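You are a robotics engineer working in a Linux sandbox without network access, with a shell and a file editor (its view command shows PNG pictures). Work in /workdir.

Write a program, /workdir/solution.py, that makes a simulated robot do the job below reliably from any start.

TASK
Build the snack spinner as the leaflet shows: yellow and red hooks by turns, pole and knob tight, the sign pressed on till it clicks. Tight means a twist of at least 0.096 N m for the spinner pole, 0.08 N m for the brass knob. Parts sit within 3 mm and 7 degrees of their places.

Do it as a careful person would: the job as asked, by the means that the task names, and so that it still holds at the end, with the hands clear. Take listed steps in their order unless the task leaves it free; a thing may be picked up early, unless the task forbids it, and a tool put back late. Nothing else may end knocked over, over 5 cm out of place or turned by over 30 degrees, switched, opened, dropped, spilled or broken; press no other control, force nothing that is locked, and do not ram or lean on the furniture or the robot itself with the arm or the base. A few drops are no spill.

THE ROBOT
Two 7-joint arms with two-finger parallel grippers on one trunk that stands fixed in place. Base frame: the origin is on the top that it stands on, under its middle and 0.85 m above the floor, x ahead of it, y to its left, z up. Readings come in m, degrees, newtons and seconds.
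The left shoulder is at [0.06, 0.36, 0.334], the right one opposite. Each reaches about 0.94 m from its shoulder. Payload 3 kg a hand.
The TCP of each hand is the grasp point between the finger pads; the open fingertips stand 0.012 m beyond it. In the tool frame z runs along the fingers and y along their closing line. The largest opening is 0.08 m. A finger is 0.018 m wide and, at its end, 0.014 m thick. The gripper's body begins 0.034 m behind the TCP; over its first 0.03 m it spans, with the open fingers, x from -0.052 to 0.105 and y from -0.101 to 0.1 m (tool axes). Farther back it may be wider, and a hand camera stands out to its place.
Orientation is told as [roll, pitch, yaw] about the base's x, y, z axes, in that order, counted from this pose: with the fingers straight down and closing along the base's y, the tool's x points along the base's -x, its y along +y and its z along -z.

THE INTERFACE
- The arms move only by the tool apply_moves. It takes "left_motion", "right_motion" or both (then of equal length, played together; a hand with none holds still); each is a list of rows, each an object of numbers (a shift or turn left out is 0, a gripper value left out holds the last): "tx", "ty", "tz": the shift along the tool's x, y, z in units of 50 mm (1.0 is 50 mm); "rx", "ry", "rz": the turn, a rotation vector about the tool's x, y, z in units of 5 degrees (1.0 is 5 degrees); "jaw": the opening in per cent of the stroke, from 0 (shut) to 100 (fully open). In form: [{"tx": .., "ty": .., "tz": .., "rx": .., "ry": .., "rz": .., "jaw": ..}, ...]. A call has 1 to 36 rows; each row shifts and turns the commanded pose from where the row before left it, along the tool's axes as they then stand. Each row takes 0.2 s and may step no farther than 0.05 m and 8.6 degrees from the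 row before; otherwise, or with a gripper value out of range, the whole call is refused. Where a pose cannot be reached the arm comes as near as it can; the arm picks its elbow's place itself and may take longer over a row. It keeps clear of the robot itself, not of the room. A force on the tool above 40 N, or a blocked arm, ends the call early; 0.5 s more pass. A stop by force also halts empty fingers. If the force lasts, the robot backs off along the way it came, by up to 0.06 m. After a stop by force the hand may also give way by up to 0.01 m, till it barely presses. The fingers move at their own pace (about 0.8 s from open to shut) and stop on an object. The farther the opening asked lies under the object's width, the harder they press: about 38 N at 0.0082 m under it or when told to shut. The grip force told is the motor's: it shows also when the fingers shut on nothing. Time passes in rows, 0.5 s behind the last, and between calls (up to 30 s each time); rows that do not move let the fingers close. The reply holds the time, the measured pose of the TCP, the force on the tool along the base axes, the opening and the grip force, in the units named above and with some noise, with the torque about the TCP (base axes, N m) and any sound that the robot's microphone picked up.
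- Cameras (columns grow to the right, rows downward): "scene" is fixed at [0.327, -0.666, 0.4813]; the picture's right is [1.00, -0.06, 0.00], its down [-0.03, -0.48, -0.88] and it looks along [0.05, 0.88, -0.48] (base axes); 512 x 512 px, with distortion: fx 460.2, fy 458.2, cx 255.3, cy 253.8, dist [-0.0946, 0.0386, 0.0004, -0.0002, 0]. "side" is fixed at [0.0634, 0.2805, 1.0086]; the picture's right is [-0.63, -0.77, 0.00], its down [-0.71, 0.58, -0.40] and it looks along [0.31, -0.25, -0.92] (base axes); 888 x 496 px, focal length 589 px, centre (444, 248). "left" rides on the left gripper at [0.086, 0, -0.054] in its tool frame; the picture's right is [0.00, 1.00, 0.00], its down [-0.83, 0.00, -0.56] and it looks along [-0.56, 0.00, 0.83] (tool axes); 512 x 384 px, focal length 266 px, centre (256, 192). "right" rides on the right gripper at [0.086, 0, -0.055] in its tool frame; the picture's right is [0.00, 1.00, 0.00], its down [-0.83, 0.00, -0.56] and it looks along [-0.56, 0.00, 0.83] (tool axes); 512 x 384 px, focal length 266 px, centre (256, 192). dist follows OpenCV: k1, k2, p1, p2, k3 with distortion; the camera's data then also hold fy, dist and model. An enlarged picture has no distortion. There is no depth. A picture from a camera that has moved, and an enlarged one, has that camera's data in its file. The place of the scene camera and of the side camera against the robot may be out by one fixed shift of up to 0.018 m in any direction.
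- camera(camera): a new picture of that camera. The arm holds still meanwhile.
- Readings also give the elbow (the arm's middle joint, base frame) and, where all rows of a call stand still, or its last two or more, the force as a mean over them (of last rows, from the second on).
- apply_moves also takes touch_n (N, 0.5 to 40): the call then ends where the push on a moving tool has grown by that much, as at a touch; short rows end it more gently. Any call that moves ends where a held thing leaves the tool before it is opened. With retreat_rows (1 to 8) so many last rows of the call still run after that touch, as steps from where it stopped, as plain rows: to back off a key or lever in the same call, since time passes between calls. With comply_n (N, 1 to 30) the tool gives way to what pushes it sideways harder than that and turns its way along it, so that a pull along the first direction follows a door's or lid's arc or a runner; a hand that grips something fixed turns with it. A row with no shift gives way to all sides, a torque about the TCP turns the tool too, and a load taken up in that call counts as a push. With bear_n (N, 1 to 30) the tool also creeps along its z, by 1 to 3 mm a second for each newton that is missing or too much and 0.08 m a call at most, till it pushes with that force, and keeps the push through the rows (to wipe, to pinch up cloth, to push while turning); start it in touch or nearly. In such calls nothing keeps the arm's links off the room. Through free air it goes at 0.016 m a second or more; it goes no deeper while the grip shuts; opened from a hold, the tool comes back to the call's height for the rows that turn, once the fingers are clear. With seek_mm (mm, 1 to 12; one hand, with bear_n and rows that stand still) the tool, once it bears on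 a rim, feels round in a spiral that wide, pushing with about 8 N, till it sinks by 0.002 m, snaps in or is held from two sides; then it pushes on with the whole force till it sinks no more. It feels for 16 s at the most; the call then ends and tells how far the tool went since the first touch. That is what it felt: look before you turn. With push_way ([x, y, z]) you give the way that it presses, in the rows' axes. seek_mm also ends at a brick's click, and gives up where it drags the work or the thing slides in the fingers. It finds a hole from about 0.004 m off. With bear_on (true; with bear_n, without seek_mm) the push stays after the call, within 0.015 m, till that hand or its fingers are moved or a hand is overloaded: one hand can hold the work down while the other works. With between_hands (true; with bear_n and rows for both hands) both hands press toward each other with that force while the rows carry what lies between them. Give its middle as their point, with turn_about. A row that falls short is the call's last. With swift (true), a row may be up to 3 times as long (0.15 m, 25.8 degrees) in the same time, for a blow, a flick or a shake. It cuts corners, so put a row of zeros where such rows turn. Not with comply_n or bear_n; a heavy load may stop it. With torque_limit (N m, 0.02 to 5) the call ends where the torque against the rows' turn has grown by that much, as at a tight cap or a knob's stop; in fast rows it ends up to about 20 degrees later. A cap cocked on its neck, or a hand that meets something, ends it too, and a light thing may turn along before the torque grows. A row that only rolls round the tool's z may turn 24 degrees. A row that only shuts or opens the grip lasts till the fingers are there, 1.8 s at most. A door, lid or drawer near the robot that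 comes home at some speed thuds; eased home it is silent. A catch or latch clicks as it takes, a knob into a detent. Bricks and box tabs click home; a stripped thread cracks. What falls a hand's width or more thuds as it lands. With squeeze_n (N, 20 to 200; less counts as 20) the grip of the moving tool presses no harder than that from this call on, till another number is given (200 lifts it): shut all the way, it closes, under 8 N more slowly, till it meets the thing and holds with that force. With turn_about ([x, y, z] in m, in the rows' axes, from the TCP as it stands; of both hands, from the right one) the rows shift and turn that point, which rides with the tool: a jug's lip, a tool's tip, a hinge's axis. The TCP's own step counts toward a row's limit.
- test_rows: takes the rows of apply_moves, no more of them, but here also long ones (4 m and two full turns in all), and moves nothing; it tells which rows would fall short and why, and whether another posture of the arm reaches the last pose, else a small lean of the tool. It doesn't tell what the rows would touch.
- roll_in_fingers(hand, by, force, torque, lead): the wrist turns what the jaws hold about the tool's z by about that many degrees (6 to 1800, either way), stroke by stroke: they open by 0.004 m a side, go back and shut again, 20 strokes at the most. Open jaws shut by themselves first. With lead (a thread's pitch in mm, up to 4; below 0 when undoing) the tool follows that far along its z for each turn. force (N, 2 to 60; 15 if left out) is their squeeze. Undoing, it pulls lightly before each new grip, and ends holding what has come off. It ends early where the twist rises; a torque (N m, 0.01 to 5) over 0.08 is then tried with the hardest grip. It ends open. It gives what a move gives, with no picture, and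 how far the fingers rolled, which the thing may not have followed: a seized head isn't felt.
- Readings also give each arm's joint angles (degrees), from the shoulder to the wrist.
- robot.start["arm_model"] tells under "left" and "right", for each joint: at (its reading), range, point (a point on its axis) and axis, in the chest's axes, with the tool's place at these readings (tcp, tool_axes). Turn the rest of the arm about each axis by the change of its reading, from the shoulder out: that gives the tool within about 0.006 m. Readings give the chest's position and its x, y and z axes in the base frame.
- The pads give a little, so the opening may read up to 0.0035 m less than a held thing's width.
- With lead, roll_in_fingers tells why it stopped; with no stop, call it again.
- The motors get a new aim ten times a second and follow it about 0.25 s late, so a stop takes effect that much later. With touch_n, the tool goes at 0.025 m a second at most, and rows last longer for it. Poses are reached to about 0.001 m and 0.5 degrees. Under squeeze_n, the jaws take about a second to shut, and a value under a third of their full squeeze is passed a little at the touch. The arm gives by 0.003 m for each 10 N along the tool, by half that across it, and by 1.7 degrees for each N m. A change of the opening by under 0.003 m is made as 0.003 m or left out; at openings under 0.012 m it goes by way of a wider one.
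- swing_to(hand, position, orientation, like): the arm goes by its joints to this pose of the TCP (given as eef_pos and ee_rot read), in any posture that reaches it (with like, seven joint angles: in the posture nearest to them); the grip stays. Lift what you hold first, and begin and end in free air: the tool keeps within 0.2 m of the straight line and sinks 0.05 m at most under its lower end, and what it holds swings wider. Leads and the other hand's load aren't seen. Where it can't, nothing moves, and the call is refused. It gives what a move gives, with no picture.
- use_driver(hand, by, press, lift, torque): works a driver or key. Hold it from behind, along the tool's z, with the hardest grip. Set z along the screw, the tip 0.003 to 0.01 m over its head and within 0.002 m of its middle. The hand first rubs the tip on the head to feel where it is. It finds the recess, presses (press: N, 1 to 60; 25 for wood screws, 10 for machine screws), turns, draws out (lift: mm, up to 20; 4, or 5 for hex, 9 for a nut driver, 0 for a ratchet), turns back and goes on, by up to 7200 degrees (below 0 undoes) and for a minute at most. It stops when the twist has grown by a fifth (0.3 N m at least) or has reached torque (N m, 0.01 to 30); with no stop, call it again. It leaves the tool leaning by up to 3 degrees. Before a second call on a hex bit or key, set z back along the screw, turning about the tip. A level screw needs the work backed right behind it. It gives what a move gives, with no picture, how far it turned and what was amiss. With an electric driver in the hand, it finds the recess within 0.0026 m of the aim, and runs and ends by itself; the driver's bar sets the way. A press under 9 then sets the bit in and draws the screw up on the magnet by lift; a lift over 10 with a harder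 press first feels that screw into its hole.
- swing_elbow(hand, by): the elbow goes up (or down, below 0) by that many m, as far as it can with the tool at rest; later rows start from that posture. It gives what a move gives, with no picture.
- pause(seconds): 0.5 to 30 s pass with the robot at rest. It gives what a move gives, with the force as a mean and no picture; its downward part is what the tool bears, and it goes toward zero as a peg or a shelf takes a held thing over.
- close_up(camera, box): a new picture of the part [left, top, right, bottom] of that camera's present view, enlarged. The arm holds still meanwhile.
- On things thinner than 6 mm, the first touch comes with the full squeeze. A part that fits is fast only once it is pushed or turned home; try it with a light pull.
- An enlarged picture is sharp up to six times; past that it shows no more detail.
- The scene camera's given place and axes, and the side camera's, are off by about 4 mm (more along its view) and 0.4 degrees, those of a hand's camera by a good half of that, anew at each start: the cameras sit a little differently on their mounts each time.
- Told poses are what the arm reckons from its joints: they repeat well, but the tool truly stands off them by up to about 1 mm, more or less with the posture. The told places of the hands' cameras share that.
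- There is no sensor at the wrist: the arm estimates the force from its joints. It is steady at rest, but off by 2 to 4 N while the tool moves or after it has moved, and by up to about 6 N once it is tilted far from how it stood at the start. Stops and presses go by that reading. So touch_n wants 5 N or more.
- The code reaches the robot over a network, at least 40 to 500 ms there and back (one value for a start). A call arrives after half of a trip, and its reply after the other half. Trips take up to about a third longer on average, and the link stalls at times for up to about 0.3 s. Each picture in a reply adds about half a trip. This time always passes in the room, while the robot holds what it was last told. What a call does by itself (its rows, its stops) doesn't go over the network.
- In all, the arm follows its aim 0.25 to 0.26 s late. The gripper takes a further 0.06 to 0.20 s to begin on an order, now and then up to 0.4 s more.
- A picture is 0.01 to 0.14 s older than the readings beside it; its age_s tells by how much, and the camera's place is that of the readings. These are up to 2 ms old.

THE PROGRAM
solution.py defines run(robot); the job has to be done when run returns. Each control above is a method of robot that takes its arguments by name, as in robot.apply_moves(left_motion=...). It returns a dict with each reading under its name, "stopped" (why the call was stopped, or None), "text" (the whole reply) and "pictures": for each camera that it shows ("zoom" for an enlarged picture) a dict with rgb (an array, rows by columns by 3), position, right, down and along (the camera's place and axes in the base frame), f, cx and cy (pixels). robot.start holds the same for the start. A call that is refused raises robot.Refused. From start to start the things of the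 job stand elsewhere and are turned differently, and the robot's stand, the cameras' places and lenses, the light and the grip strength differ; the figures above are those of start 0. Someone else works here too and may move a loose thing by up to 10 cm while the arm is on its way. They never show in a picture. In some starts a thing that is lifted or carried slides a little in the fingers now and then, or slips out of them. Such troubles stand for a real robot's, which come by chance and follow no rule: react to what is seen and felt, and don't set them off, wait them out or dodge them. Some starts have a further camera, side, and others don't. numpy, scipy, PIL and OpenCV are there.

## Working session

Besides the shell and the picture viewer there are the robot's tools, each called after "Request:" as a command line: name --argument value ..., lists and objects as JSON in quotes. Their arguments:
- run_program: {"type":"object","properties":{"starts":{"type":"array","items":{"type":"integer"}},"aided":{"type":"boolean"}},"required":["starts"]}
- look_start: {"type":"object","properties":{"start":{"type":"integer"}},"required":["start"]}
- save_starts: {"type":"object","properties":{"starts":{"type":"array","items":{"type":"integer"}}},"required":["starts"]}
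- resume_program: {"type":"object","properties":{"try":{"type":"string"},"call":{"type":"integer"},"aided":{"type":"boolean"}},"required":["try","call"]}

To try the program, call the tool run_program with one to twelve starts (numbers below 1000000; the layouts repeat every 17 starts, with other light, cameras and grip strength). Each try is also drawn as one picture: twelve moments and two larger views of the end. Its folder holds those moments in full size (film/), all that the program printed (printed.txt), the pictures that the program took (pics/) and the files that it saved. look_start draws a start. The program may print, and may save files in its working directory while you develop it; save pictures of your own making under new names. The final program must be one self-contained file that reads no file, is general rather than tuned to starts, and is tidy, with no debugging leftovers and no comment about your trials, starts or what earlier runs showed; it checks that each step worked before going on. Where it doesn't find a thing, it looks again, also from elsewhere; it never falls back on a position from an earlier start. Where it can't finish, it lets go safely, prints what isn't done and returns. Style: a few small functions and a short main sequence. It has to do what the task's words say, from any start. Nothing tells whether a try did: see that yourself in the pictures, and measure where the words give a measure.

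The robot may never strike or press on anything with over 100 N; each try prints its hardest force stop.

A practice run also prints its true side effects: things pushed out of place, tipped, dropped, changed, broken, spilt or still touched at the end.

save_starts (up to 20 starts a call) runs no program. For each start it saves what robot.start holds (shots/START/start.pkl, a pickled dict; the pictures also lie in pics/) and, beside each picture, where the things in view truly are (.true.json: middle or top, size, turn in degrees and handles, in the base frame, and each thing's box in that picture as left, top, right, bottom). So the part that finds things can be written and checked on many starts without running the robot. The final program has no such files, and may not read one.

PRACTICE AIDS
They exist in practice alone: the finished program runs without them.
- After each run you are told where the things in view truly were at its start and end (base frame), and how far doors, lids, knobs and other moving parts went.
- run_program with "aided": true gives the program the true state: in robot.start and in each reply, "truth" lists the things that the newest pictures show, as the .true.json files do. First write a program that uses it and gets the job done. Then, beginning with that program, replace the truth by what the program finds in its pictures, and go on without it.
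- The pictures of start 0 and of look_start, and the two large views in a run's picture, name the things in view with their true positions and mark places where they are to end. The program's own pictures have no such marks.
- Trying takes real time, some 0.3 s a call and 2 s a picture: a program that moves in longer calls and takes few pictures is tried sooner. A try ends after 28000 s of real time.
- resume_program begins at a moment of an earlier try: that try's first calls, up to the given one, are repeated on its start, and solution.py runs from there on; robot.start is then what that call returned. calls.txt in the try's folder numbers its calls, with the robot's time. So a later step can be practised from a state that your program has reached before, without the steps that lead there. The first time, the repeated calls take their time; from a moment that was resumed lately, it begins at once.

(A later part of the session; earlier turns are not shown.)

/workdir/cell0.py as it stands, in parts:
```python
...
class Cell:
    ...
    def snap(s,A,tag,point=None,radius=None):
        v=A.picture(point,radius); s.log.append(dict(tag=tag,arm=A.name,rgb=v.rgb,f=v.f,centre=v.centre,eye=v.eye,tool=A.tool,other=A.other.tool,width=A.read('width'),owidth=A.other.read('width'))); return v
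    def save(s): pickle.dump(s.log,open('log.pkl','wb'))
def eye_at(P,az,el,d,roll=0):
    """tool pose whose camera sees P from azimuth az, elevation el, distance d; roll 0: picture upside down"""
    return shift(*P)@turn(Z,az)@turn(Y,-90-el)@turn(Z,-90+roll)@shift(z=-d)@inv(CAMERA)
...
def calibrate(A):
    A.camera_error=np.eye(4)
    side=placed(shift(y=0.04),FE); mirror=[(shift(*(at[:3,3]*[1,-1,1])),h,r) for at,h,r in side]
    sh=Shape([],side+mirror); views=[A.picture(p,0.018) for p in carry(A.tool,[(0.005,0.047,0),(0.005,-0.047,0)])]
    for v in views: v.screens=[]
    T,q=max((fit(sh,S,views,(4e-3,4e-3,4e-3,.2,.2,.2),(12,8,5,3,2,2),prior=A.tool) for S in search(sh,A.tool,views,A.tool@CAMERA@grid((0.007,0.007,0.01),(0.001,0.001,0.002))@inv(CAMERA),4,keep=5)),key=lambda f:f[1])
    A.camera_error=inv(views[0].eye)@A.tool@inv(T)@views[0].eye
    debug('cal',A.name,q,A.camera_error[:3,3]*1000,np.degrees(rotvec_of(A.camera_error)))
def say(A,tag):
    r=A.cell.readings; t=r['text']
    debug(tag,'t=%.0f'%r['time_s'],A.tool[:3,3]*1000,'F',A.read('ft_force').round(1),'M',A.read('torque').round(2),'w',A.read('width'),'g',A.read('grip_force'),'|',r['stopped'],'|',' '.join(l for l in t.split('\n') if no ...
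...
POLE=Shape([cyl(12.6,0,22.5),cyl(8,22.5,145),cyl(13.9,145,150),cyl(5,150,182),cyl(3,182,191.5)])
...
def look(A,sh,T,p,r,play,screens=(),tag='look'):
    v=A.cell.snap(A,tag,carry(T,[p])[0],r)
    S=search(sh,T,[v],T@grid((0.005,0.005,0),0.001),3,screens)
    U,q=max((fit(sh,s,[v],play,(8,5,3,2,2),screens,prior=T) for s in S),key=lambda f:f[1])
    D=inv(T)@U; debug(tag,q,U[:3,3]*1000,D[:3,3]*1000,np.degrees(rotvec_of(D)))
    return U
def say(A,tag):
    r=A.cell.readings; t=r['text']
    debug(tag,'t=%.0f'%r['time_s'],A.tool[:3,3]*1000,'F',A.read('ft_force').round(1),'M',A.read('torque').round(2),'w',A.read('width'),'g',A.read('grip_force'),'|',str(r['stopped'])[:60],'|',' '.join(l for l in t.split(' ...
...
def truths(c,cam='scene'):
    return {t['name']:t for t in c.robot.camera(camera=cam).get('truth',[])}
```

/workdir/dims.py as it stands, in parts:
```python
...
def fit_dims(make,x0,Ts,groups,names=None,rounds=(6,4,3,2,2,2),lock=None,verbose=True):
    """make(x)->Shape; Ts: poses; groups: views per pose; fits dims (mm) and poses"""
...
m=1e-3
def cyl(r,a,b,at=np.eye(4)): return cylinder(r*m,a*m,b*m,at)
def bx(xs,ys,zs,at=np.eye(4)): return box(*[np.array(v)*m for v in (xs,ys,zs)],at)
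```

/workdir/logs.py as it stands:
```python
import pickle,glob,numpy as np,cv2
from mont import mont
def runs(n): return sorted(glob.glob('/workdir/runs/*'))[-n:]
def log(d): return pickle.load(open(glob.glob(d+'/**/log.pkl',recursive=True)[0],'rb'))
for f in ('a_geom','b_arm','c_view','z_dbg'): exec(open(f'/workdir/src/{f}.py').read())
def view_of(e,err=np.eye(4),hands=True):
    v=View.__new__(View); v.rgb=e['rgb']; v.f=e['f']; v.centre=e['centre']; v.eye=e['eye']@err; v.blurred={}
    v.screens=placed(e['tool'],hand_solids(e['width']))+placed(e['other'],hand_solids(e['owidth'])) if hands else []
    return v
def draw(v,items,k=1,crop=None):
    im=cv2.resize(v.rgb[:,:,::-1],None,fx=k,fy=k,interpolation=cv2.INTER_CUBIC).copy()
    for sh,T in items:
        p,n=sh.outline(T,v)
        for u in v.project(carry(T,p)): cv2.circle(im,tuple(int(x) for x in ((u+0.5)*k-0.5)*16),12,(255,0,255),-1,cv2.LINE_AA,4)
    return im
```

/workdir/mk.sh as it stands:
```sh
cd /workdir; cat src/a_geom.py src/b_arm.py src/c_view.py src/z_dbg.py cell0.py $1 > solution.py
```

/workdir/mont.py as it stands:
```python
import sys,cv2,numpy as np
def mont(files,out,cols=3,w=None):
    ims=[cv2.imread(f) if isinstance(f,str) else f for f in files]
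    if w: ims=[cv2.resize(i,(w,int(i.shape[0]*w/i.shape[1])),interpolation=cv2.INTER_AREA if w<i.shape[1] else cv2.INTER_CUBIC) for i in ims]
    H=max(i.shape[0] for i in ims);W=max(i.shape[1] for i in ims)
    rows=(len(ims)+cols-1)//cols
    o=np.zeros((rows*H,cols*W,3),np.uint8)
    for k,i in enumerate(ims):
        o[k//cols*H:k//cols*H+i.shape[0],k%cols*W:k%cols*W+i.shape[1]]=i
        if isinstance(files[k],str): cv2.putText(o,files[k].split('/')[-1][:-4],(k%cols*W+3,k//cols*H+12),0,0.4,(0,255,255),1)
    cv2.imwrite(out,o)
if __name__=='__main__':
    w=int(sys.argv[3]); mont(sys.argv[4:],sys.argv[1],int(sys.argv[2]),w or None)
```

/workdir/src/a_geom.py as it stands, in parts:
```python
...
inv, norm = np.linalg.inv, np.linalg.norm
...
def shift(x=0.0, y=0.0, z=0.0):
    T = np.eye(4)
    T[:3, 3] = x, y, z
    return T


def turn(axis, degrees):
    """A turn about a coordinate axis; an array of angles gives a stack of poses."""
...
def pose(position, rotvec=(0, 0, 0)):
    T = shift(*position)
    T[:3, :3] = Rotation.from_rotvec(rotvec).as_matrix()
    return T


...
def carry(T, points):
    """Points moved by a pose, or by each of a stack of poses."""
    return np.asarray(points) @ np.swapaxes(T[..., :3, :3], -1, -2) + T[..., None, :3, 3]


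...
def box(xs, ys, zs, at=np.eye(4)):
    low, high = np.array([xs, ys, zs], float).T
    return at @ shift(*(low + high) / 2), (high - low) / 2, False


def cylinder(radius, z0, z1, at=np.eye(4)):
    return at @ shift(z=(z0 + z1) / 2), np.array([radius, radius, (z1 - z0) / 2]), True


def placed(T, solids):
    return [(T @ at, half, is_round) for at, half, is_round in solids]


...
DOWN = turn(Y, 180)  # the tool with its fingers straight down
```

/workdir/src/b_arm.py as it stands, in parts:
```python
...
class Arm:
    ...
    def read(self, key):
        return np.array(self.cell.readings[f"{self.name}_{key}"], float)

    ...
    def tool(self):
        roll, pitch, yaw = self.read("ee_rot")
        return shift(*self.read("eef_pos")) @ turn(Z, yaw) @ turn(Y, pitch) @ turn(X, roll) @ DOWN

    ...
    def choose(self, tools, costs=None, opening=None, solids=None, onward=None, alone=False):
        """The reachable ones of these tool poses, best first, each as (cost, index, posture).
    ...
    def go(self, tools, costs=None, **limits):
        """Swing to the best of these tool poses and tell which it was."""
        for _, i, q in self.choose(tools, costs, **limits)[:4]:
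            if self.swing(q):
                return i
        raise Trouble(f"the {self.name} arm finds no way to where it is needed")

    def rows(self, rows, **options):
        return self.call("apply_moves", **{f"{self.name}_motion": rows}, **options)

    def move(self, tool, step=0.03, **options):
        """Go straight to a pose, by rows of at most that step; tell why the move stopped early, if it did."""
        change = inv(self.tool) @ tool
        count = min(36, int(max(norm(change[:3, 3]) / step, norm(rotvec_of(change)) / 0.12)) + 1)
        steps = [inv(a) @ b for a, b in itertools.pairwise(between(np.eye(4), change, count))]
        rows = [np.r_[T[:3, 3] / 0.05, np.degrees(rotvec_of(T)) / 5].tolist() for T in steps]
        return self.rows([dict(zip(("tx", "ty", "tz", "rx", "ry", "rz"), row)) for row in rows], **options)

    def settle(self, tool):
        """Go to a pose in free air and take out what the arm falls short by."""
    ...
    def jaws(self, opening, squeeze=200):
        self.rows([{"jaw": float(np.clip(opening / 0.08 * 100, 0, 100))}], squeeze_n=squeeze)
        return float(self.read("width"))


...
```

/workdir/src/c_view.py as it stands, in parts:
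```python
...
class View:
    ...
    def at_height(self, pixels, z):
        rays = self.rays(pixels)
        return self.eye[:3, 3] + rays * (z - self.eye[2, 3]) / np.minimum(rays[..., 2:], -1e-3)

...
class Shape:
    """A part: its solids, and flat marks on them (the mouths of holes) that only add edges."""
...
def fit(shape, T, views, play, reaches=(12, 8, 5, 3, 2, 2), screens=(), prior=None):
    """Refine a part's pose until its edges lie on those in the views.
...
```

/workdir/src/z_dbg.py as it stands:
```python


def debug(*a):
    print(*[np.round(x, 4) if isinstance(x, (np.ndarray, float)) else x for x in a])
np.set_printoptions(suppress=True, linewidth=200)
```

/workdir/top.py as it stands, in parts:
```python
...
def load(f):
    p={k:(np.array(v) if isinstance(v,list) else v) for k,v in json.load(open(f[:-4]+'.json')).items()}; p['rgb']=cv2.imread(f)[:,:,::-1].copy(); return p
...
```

Request:
resume_program --try "runs/017_start3" --call 61 --aided true

```text
start 3: the program ran to its end; ended at 305 s after 69 calls; force stops 0; side effects: spinner pole is still touched; picture: runs/018_start3/film.png
truly, at the start (base frame, m): spinner foot middle [0.274, 0.104, 0.018], turned -131.0 degrees; bearing ring middle [0.259, -0.153, 0.014], turned 135.0 degrees; spinner hub middle [0.356, -0.095, 0.021], turned -87.0 degrees; yellow hook middle [0.245, 0.354, 0.023], turned -90.0 degrees; yellow hook middle [0.285, 0.354, 0.023], turned -90.0 degrees; red hook middle [0.325, 0.354, 0.023], turned -90.0 degrees; red hook middle [0.365, 0.354, 0.023], turned -90.0 degrees; yellow hook middle [0.405, 0.354, 0.023], turned -90.0 degrees; red hook middle [0.445, 0.354, 0.023], turned -90.0 degrees; spinner pole middle [0.389, -0.163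, 0.106], turned -87.0 degrees; brass knob middle [0.325, -0.174, 0.023], turned 39.0 degrees; snack sign middle [0.447, -0.116, 0.042], turned -87.0 degrees; spinner leaflet middle [0.62, 0.066, 0.133], turned -88.0 degrees; right curtain middle [0.176, 0.723, 0.359], slid to 0.6446 (shut 0.0, open 0.806); hook board middle [0.345, 0.35, 0.011], turned -90.0 degrees; bean packet middle [0.18, 0.59, 0.06], turned -90.0 degrees
truly, at the end (base frame, m): spinner foot middle [0.275, 0.104, 0.018], turned -132.0 degrees; bearing ring middle [0.258, -0.153, 0.014], turned 135.0 degrees; spinner hub middle [0.356, -0.095, 0.021], turned -87.0 degrees; yellow hook middle [0.245, 0.354, 0.023], turned -90.0 degrees; yellow hook middle [0.285, 0.354, 0.023], turned -90.0 degrees; red hook middle [0.325, 0.354, 0.023], turned -90.0 degrees; red hook middle [0.365, 0.354, 0.023], turned -90.0 degrees; yellow hook middle [0.405, 0.354, 0.023], turned -90.0 degrees; red hook middle [0.445, 0.354, 0.023], turned -90.0 degrees; spinner pole middle [0.275, 0.104, 0.118], turned -88.0 degrees; brass knob middle [0.324, -0.172, 0.023], turned 121.0 degrees; snack sign middle [0.447, -0.116, 0.042], turned -87.0 degrees; pole board middle [0.357, -0.12, 0.011], turned -87.0 degrees; hook board middle [0.345, 0.35, 0.011], turned -90.0 degrees; spinner leaflet middle [0.62, 0.066, 0.133], turned -88.0 degrees; right curtain middle [0.176, 0.723, 0.359], slid to 0.6446 (shut 0.0, open 0.806)
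truly, parts that move: right curtain slides from 0 (shut) to 806 (open) mm: 644.6 at the start, 644.6 to 644.6 on the way, 644.6 at the end
look 0.6254 [275.9794 104.374   21.6691] [ 0.9794  0.374  -0.3309] [-0.  0. -0.]
grip [275.4 104.5 187.5] yaw 29.8 Mz 0.0 w 0.0099 -76.0 -132.0 None []
0 [275.3 104.5 187.5] yaw 25.1 Mz 0.15 w 0.0099 -80.0 -132.0 None []
1 [275.3 104.5 187.5] yaw 20.2 Mz 0.21 w 0.0099 -85.0 -132.0 None []
2 [275.5 104.5 187.4] yaw 15.4 Mz 0.26 w 0.0099 -88.0 -132.0 None []
3 [275.7 104.6 187.4] yaw 10.2 Mz 0.21 w 0.0099 -88.0 -132.0 None []
grip [275.5 104.3 180.9] yaw 30.2 Mz 0.08 w 0.027 -88.0 -132.0 None []
0 [275.1 104.1 180.9] yaw 28.6 Mz 0.28 w 0.027 -88.0 -132.0 None []
1 [275.4 104.3 180.9] yaw 26.7 Mz 0.31 w 0.027 -88.0 -132.0 None []
2 [275.2 104.2 180.9] yaw 24.9 Mz 0.31 w 0.027 -88.0 -132.0 None []
3 [275.7 104.3 180.9] yaw 22.6 Mz 0.3 w 0.027 -88.0 -132.0 None []
4 [275.3 104.  180.9] yaw 20.6 Mz 0.21 w 0.027 -88.0 -132.0 None []
5 [275.6 104.1 180.9] yaw 18.6 Mz 0.13 w 0.027 -88.0 -132.0 None []
6 [275.7 104.1 180.9] yaw 16.8 Mz 0.17 w 0.027 -88.0 -132.0 None []
7 [275.7 104.2 180.9] yaw 14.5 Mz 0.09 w 0.027 -88.0 -132.0 None []
8 [275.8 104.1 180.9] yaw 12.7 Mz 0.11 w 0.027 -88.0 -132.0 None []
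9 [275.8 104.1 180.9] yaw 10.6 Mz 0.19 w 0.027 -88.0 -132.0 None []
10 [275.7 104.2 180.8] yaw 8.7 Mz 0.29 w 0.027 -88.0 -132.0 None []
11 [275.9 104.2 180.8] yaw 6.9 Mz 0.35 w 0.027 -88.0 -132.0 None []
12 [275.8 104.1 180.9] yaw 4.6 Mz 0.28 w 0.027 -88.0 -132.0 None []
13 [275.9 104.  180.9] yaw 2.6 Mz 0.18 w 0.027 -88.0 -132.0 None []
14 [275.7 103.9 180.8] yaw 0.6 Mz 0.07 w 0.027 -88.0 -132.0 None []
15 [276.  104.  180.8] yaw -1.6 Mz -0.02 w 0.027 -88.0 -132.0 None []
16 [275.8 104.  180.8] yaw -3.5 Mz 0.03 w 0.027 -88.0 -132.0 None []
17 [276.3 104.2 180.8] yaw -5.3 Mz 0.07 w 0.027 -88.0 -132.0 None []
18 [276.3 104.1 180.8] yaw -7.3 Mz 0.12 w 0.027 -88.0 -132.0 None []
19 [276.3 104.1 180.7] yaw -9.3 Mz 0.14 w 0.027 -88.0 -132.0 None []
20 [276.4 104.2 180.7] yaw -11.2 Mz 0.21 w 0.027 -88.0 -132.0 None []
21 [276.4 104.2 180.7] yaw -13.0 Mz 0.22 w 0.027 -88.0 -132.0 None []
```

```bash
cd /workdir && cat > e3.py <<'E'
def run(robot):
    c=Cell(robot); L,R=c.arms
    R.camera_error=pose([0.00178,-0.0005,-0.0045],np.radians([0.02,0.07,0.09]))
    calibrate(L)
    R.jaws(0.05)
    p=look(R,POLE,shift(0.275,0.104,0.022),(0,0,0.16),0.04,(3e-3,3e-3,2e-3,0,0,0))
    g=p@shift(z=0.166)@turn(Z,30)@DOWN
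    for k in range(6):
        R.move(g); R.settle(g); R.jaws(0,28); a=R.rows([{}]*3); m0=R.read('torque')[2]
        R.rows([{'rz':1}]*4+[{}]*3); m1=R.read('torque')[2]; R.rows([{}]*3); m2=R.read('torque')[2]
        R.jaws(0.02); R.rows([{}]*3); m3=R.read('torque')[2]
        debug(m0,m1,m2,m3,'twist',m1-m3,m2-m3,truths(c)['spinner pole']['yaw'])
    R.move(shift(z=0.06)@R.tool)
    c.extra=[cylinder(0.014,0,0.215,shift(0.275,0.106)),box((0,1),(-1,1),(0,0.055)),cylinder(0.05,0,0.08,shift(0.447,-0.116))]
    P=np.array([0.325,0.354,0.025])
    L.go([shift(0.5,0.38,0.42)@DOWN])
    R.go([eye_at([0.33,-0.12,0],az,el,0.3,0) for az in (180,150) for el in (75,65)]); c.snap(R,'board',[0.357,-0.12,0],0.12)
    R.go([eye_at([0.33,-0.12,0],az,el,0.3,0) for az in (90,60) for el in (55,65)]); c.snap(R,'board',[0.357,-0.12,0],0.12)
    R.go([shift(0.35,-0.15,0.4)@DOWN])
    P=np.array([0.445,0.354,0.025])
    for azs,el in (((180,150,-150,120),80),((0,-20,20),45),((-90,-60,-120),50),((90,60,120),55)):
        try: L.go([eye_at(P,az,el,d,r) for d in (0.17,0.22,0.28) for az in azs for r in (0,60,-60,90,-90)],np.repeat([0,1,2.],5*len(azs)))
        except Trouble as e: print(e,el); continue
        c.snap(L,'hook',P,0.05); c.snap(L,'hookboard')
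    g=shift(0.445,0.374,0.036)@turn(Z,90)@DOWN
    gs=[g,g@turn(Z,180)]
    i=L.go([shift(z=0.06)@x for x in gs]); g=gs[i]; L.jaws(0.02); c.snap(L,'pre')
    L.move(g); L.settle(g); c.snap(L,'at'); L.jaws(0); say(L,'hook'); L.move(shift(z=0.025)@g,0.004); say(L,'up'); L.move(shift(z=0.1)@g); c.snap(L,'heldhook')
    L.load=[box((-0.08,0.08),(-0.005,0.005),(-0.01,0.03))]
    L.go([shift(0.45,0.25,0.3)@turn(Z,y)@DOWN for y in (0,10,-10)])
    P=L.tool[:3,3]
    for el in (5,25,-15):
        try: R.go([eye_at(P,az,el,d,r) for d in (0.17,0.22) for az in (-90,-80,-100) for r in (0,90,-90,180)])
        except Trouble as e: print(e,el); continue
        c.snap(R,'side',P,0.06); c.snap(R,'peg',P+[0.02,0,-0.012],0.03); c.snap(R,'peg',P+[-0.02,0,-0.012],0.03)
    c.save()
E
sh mk.sh e3.py
```

```text
(no output)
```

Request:
resume_program --try "runs/017_start3" --call 61 --aided true

```text
start 3: the program ran to its end; ended at 395 s after 125 calls; force stops 0; side effects: spinner hook6 is still touched; picture: runs/019_start3/film.png
truly, at the start (base frame, m): spinner foot middle [0.274, 0.104, 0.018], turned -131.0 degrees; bearing ring middle [0.259, -0.153, 0.014], turned 135.0 degrees; spinner hub middle [0.356, -0.095, 0.021], turned -87.0 degrees; yellow hook middle [0.245, 0.354, 0.023], turned -90.0 degrees; yellow hook middle [0.285, 0.354, 0.023], turned -90.0 degrees; red hook middle [0.325, 0.354, 0.023], turned -90.0 degrees; red hook middle [0.365, 0.354, 0.023], turned -90.0 degrees; yellow hook middle [0.405, 0.354, 0.023], turned -90.0 degrees; red hook middle [0.445, 0.354, 0.023], turned -90.0 degrees; spinner pole middle [0.389, -0.163, 0.106], turned -87.0 degrees; brass knob middle [0.325, -0.174, 0.023], turned 39.0 degrees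; snack sign middle [0.447, -0.116, 0.042], turned -87.0 degrees; spinner leaflet middle [0.62, 0.066, 0.133], turned -88.0 degrees; right curtain middle [0.176, 0.723, 0.359], slid to 0.6446 (shut 0.0, open 0.806); hook board middle [0.345, 0.35, 0.011], turned -90.0 degrees; bean packet middle [0.18, 0.59, 0.06], turned -90.0 degrees
truly, at the end (base frame, m): spinner foot middle [0.275, 0.104, 0.018], turned -132.0 degrees; bearing ring middle [0.258, -0.153, 0.014], turned 135.0 degrees; spinner hub middle [0.356, -0.095, 0.021], turned -87.0 degrees; yellow hook middle [0.245, 0.354, 0.023], turned -90.0 degrees; yellow hook middle [0.285, 0.354, 0.023], turned -90.0 degrees; red hook middle [0.325, 0.354, 0.023], turned -90.0 degrees; red hook middle [0.365, 0.354, 0.023], turned -90.0 degrees; yellow hook middle [0.405, 0.354, 0.023], turned -90.0 degrees; red hook middle [0.471, 0.246, 0.285], turned -10.0 degrees; spinner pole middle [0.275, 0.104, 0.118], turned -88.0 degrees; brass knob middle [0.324, -0.172, 0.023], turned 121.0 degrees; snack sign middle [0.447, -0.116, 0.042], turned -87.0 degrees; spinner leaflet middle [0.62, 0.066, 0.133], turned -88.0 degrees; hook board middle [0.345, 0.35, 0.011], turned -90.0 degrees; pole board middle [0.357, -0.12, 0.011], turned -87.0 degrees
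truly, parts that move: right curtain slides from 0 (shut) to 806 (open) mm: 644.6 at the start, 644.6 to 644.6 on the way, 644.6 at the end; ring pull turns from 0 (shut) to 85 (open) degrees: -0 at the start, -0 to -0 on the way, -0 at the end
cal left 0.843 [-0.5164  0.9005 -0.4864] [-0.0086 -0.0215 -0.01  ]
look 0.6444 [275.7697 104.4553  21.6743] [ 0.7697  0.4553 -0.3257] [-0.  0. -0.]
-0.1 0.13 0.08 0.01 twist 0.12 0.07 -88.0
0.04 0.24 0.21 0.13 twist 0.11 0.08 -88.0
0.02 0.05 0.01 -0.1 twist 0.15 0.11 -88.0
-0.03 0.23 0.19 0.03 twist 0.2 0.16 -88.0
-0.01 0.18 0.14 0.04 twist 0.14 0.1 -88.0
0.12 0.29 0.3 0.1 twist 0.19 0.2 -88.0
hook t=374 [444.8 374.2  35.8] F [-1.3  1.6  0.4] M [ 0.2  -0.15 -0.04] w 0.0068 g 28.8 | None | 
up t=376 [444.8 373.5  61. ] F [-0.6  1.  -0.4] M [ 0.19 -0.1  -0.17] w 0.0068 g 28.9 | None |
```

```bash
cd /workdir && python3 - <<'E'
from logs import *
l=log('runs/019_start3')
print([e['tag'] for e in l])
mont([e['rgb'][:,:,::-1] for e in l if e['tag'] not in('look','hookboard')][:20],'/tmp/m.png',4,420)
E
```

```text
['look', 'board', 'board', 'hook', 'hookboard', 'hook', 'hookboard', 'hook', 'hookboard', 'hook', 'hookboard', 'pre', 'at', 'heldhook', 'side', 'peg', 'peg', 'side', 'peg', 'peg', 'side', 'peg', 'peg']
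```

View /tmp/m.png

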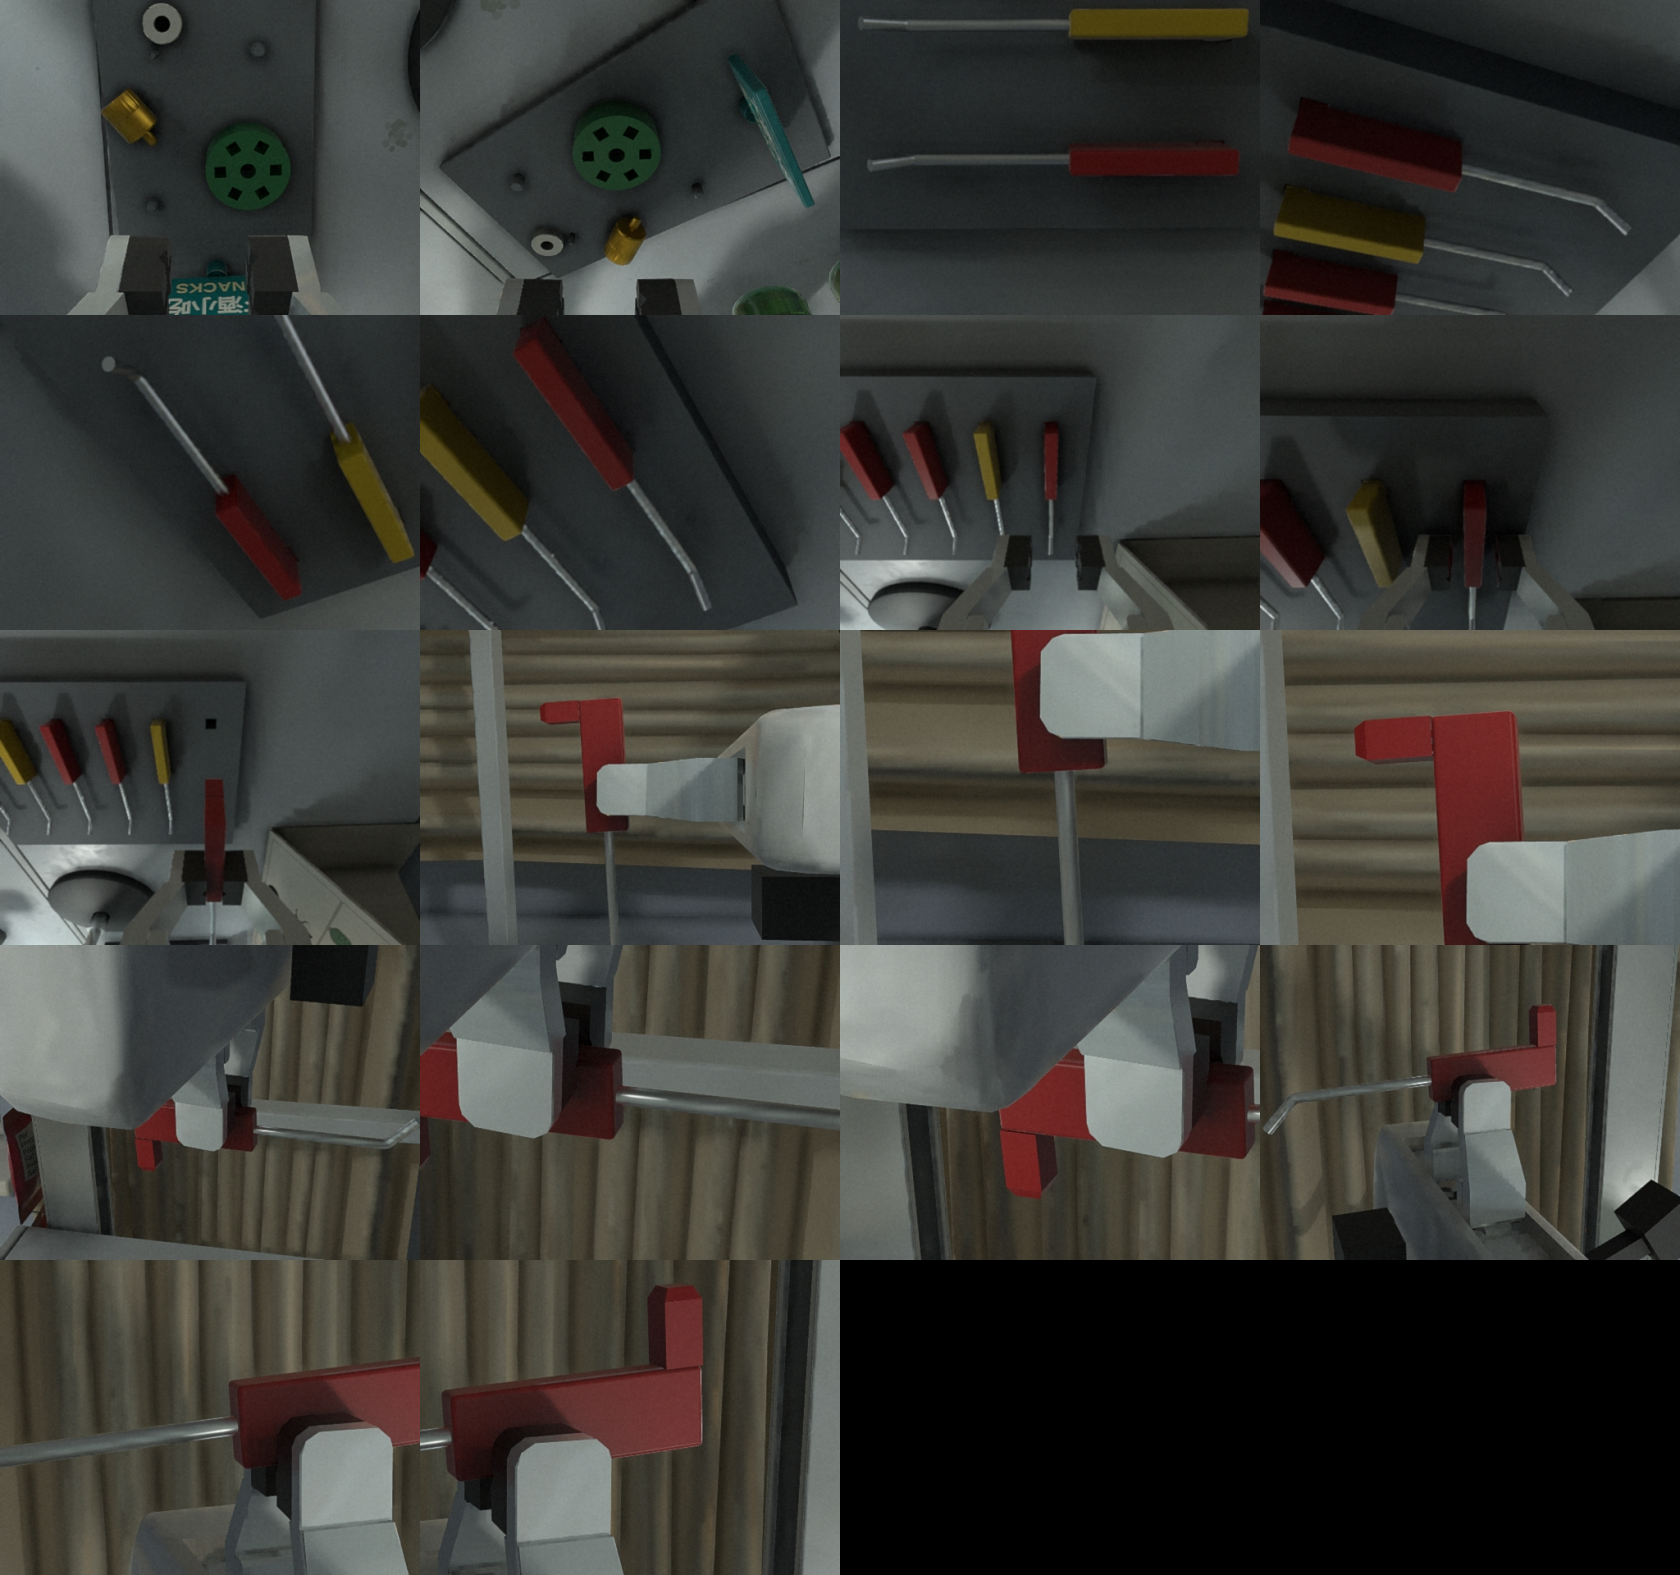

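```bash
cd /workdir && cat > t.py <<'E'
from dims import *
l=log('runs/019_start3')
V=lambda *tags:[view_of(e) for e in l if e['tag'] in tags]
def f(x):
    L,w,h,pw,pl,wz,wr,wl,x0=x
    return Shape([bx((-x0,L),(-w,w),(0,h)),bx((-pw,pw),(-pw,pw),(-pl,0)),cyl(wr,L,wl,shift(z=wz*m)@turn(Y,90))])
x0=[46,3.5,16,3.5,12.5,8,1.9,92,3.5]; names='L w h pw pl wz wr wl x0'.split()
e=[e for e in l if e['tag']=='side'][0]
vs=V('side','peg'); vs=[vs[i] for i in (0,1,2,6,7,8)]
T=e['other']@inv(shift(0.445,0.374,0.036)@turn(Z,90)@DOWN@turn(Z,180))@shift(0.445,0.405,0.021)@turn(Z,-90)
if T[0,0]<0: T=e['other']@inv(shift(0.445,0.374,0.036)@turn(Z,90)@DOWN)@shift(0.445,0.405,0.021)@turn(Z,-90)
T,q=fit(f(x0),T,vs,[2e-3]*3+[2,2,2],(30,20,12,8,5,3)); print(q)
x,Ts=fit_dims(f,x0,[T],[vs],names,rounds=(12,10,8,6,4,3,2,2))
ims=[draw(v,[(f(x),Ts[0])]) for v in (vs[2],vs[3],vs[5])]
vs=V('hook'); T=shift(0.445,0.405,0.021)@turn(Z,-90)
T,q=fit(f(x),T,vs,[2e-3]*3+[.2,.2,2],(30,20,12,8,5,3)); print(q,T[:3,3])
x,Ts=fit_dims(f,x,[T],[vs],names,rounds=(6,4,3,2,2))
ims+=[draw(v,[(f(x),Ts[0])]) for v in vs[:3]]
mont(ims,'/tmp/m.png',3)
v=V('board')[0]; B=shift(0.357,-0.12)@turn(Z,3)
for u in ((257,49),(153,205),(154,53),(247,171)):
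    print(carry(inv(B),[v.at_height(np.array(u)*512/420,0.021 if u[0]!=247 else 0.032)]).round(4))
E
python3 t.py
```

```text
0.6487955804670174
{'L': 46.0, 'w': 3.01, 'h': 15.93, 'pw': 3.83, 'pl': 12.67, 'wz': 7.5, 'wr': 1.4, 'wl': 95.52, 'x0': 3.75} q 0.77 [array([421.7, 255.2, 279.2])]
0.4636689580373899 [0.44458626 0.40505188 0.02086792]
{'L': 45.8, 'w': 3.49, 'h': 15.44, 'pw': 4.18, 'pl': 12.24, 'wz': 8.25, 'wr': 1.53, 'wl': 94.56, 'x0': 3.7} q 0.55 [array([444.6, 405. ,  20.8])]
[[-0.0804  0.0351  0.021 ]]
[[ 0.0279 -0.0435  0.021 ]]
[[-0.0814 -0.0328  0.021 ]]
[[0.0007 0.025  0.032 ]]
```

View /tmp/m.png

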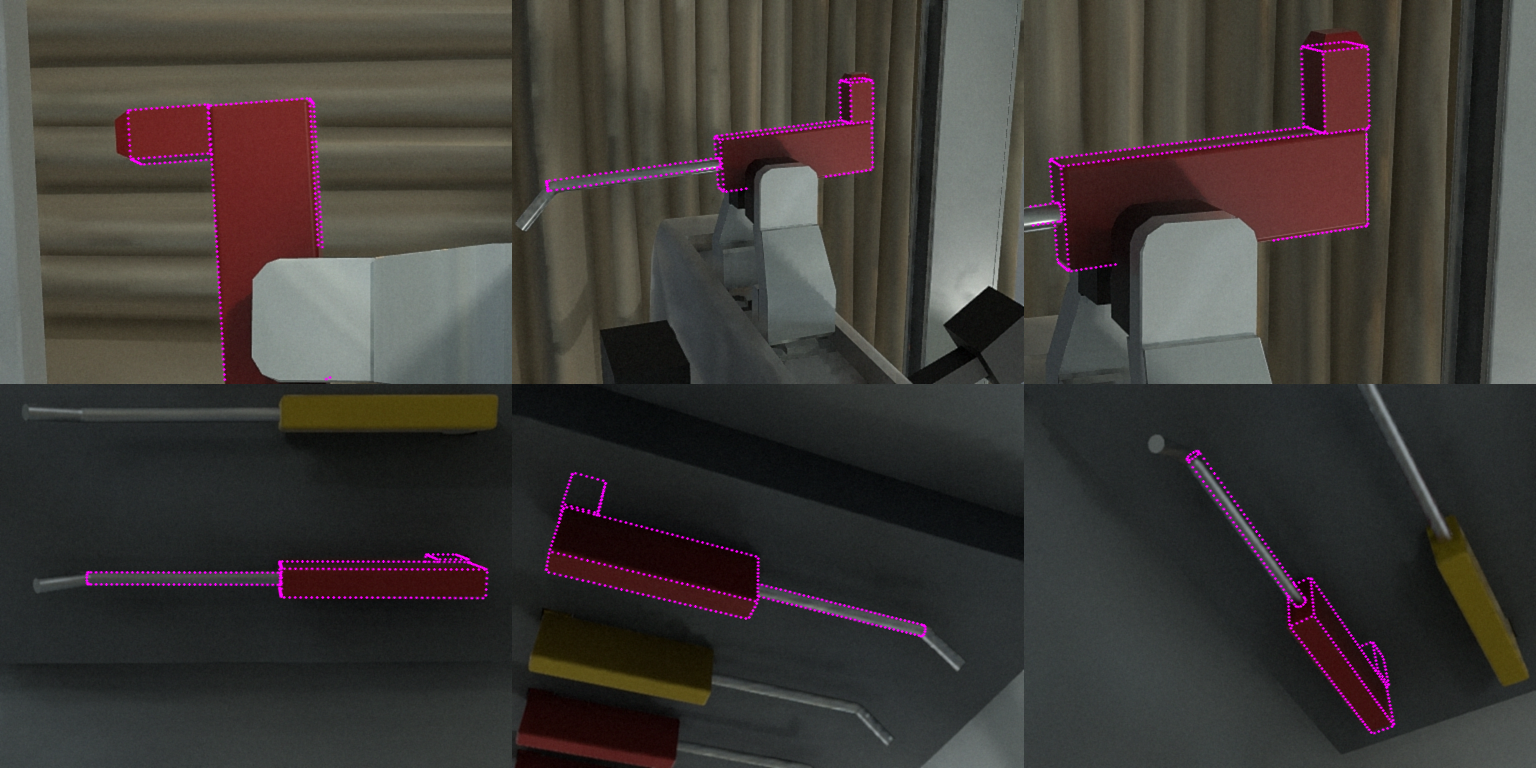

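```bash
cd /workdir && cat > off.py <<'E'
import pickle,json,glob,time
for f in ('src/a_geom','src/b_arm','src/c_view','src/z_dbg','cell0'): exec(open(f'/workdir/{f}.py').read())
class Fake:
    def __init__(s,n): s.start=pickle.load(open(f'shots/{n}/start.pkl','rb'))
def things(n):
    out={}
    for f in glob.glob(f'shots/{n}/pics/*.true.json'):
        for t in json.load(open(f))['things']: out[t['name'],tuple(t['centre'])]=t
    return list(out.values())
HOOK=Shape([bx((-3.75,46),(-3.5,3.5),(0,15.8)),bx((-3.8,3.8),(-3.8,3.8),(-12.7,0)),cyl(1.5,46,95,shift(z=0.008)@turn(Y,90))])
E
cat > t.py <<'E'
from off import *
import sys
for n in map(int,sys.argv[1:]):
    c=Cell(Fake(n)); L,R=c.arms; th=things(n); c.dy={1:.1,7:.1,8:.05}.get(n,0)
    hooks=sorted([t for t in th if t['name'].endswith(' hook')],key=lambda t:t['centre'][0])
    HP=[shift(*t['centre'][:2],0.021)@turn(Z,t['yaw'])@shift(-0.051) for t in hooks]
    F=shift(*[t for t in th if t['name']=='spinner foot'][0]['centre'][:2])
    b=[t for t in th if t['name']=='hook board'][0]
    spin=placed(F,[cyl(85,0,22),cyl(14,0,180),cyl(29,180,202),cyl(13,202,233),cyl(3.3,233,245)])
    board=[box((-.075,.075),(-.125,.125),(0,0.021),shift(*b['centre'][:2])@turn(Z,b['yaw']))]
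    print('==',n,F[:2,3],b['centre'])
    grips=[(d,s,t) for t in (0,15,-15,30,-30,45,-45) for s in (0,180) for d in (0.032,)]
    G=lambda d,s,t: shift(d,0,0.0135+0.002*(t!=0))@turn(Z,s)@DOWN@turn(Y,t)
    for A in (R,L):
        c.extra=spin+board
        rng={}
        for g in grips:
            tools=[F@shift(z=0.202)@turn(Z,a)@shift(0.019)@G(*g) for a in range(0,360,15)]
            rng[g]=''.join((lambda f:'.' if not f else str(min(9,int(f[0][0]*2))))(A.choose([shift(z=0.04)@T],opening=0.016,onward=[T],alone=True)) for T in tools) if g[2] in (0,30,-30) else ''
            if rng[g]: print(A.name[0],g[1:],rng[g])
        for k,H in enumerate(HP):
            c.extra=spin+board+[s for j,h in enumerate(HP) if j!=k for s in placed(h,HOOK.solids)]
            o=[]
            for g in grips:
                f=A.choose([shift(z=0.05)@H@G(*g)],opening=0.016,onward=[H@G(*g)],alone=True)
                if f: o.append('%d/%d:%.1f'%(g[1],g[2],f[0][0]))
            print(A.name[0],k,H[:2,3].round(3),' '.join(o))
E
python3 t.py 3 7 2>&1
```

```text
== 3 [0.274 0.104] [0.345, 0.35, 0.011]
r (0, 0) 211111211222322222333222
r (180, 0) 222222334432222222222232
r (0, 30) 111222222222322223222221
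r (180, 30) ........................
r (0, -30) 333322333332222232334643
r (180, -30) 2222222335..322222222222
r 0 [0.245 0.405] 0/0:2.4 0/15:2.2 180/-15:1.8
r 1 [0.285 0.405] 0/0:2.3 180/0:2.0 0/15:2.5 180/-15:1.9
r 2 [0.325 0.405] 0/0:2.5 180/0:2.1 180/-15:2.0
r 3 [0.365 0.405] 0/0:2.8 180/0:2.2 0/15:2.5 180/-15:2.0
r 4 [0.405 0.405] 0/15:2.6 180/-15:2.1 0/30:2.7 180/-30:2.3 0/45:2.8
r 5 [0.445 0.405] 0/15:2.8 180/-15:2.1 0/30:2.8 180/-30:2.1
l (0, 0) 12222234..43222222111111
l (180, 0) 222222334443322222322222
l (0, 30) 11122..6556..32111112221
l (180, 30) ........................
l (0, -30) 333333332222223333333343
l (180, -30) 111225..666..52343222222
l 0 [0.245 0.405] 0/15:3.4 180/-15:3.2 0/30:4.0 180/-30:4.0
l 1 [0.285 0.405] 180/0:3.3 0/15:2.9 180/-15:2.8 0/30:4.0 180/-30:4.0
l 2 [0.325 0.405] 180/0:3.6 0/15:3.1 180/-15:3.0 0/30:4.2 180/-30:2.5 0/45:2.3
l 3 [0.365 0.405] 180/0:3.5 0/15:1.8 180/15:1.8 0/-15:3.3 180/-15:2.6 0/30:2.4 180/-30:2.5 0/45:1.7
l 4 [0.405 0.405] 0/0:1.6 180/0:1.6 0/15:1.6 180/15:1.6 0/-15:1.9 180/-15:2.2 0/30:1.6 180/-30:2.3 0/45:1.7
l 5 [0.445 0.405] 0/0:1.3 180/0:1.4 0/15:1.4 180/15:1.4 0/-15:1.5 180/-15:1.7 0/30:1.5 180/-30:2.0
== 7 [0.258 0.218] [0.363, 0.455, 0.011]
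r (0, 0) 112222222222222222234221
r (180, 0) 22222233......2222222222
r (0, 30) 2222223........332332222
r (180, 30) ........................
r (0, -30) 332222222223333333334..3
r (180, -30) 2223334........322222222
r 0 [0.256 0.497] 
r 1 [0.295 0.503] 
r 2 [0.335 0.508] 
r 3 [0.375 0.513] 
r 4 [0.414 0.518] 
r 5 [0.454 0.524] 
l (0, 0) 34................433333
l (180, 0) 4................5544433
l (0, 30) 11224...........22111111
l (180, 30) ........................
l (0, -30) 7......43333345.....6666
l (180, -30) 1222...........733322111
l 0 [0.256 0.497] 0/0:3.6 180/0:3.4 0/15:3.3 180/-15:3.0 0/30:3.5 180/-30:3.6
l 1 [0.295 0.503] 0/0:3.5 180/0:3.3 0/15:2.9 180/-15:2.7 0/30:3.6 180/-30:3.3 0/45:4.2
l 2 [0.335 0.508] 180/0:3.4 0/15:2.0 180/15:1.7 0/-15:1.8 180/-15:2.6 0/30:2.6 180/-30:3.1 0/45:2.4
l 3 [0.375 0.513] 0/0:1.6 180/0:1.7 0/15:1.8 180/15:1.6 0/-15:1.6 180/-15:2.1 0/30:1.8 180/-30:2.3 0/45:1.9
l 4 [0.414 0.518] 0/0:1.4 180/0:1.4 0/15:1.5 180/15:1.4 0/-15:1.5 180/-15:1.7 0/30:1.6 180/-30:2.0 0/45:1.7
l 5 [0.454 0.524] 0/0:1.3 180/0:1.3 0/15:1.4 180/15:1.4 0/-15:1.4 180/-15:1.5 0/30:1.6 180/-30:1.8
```

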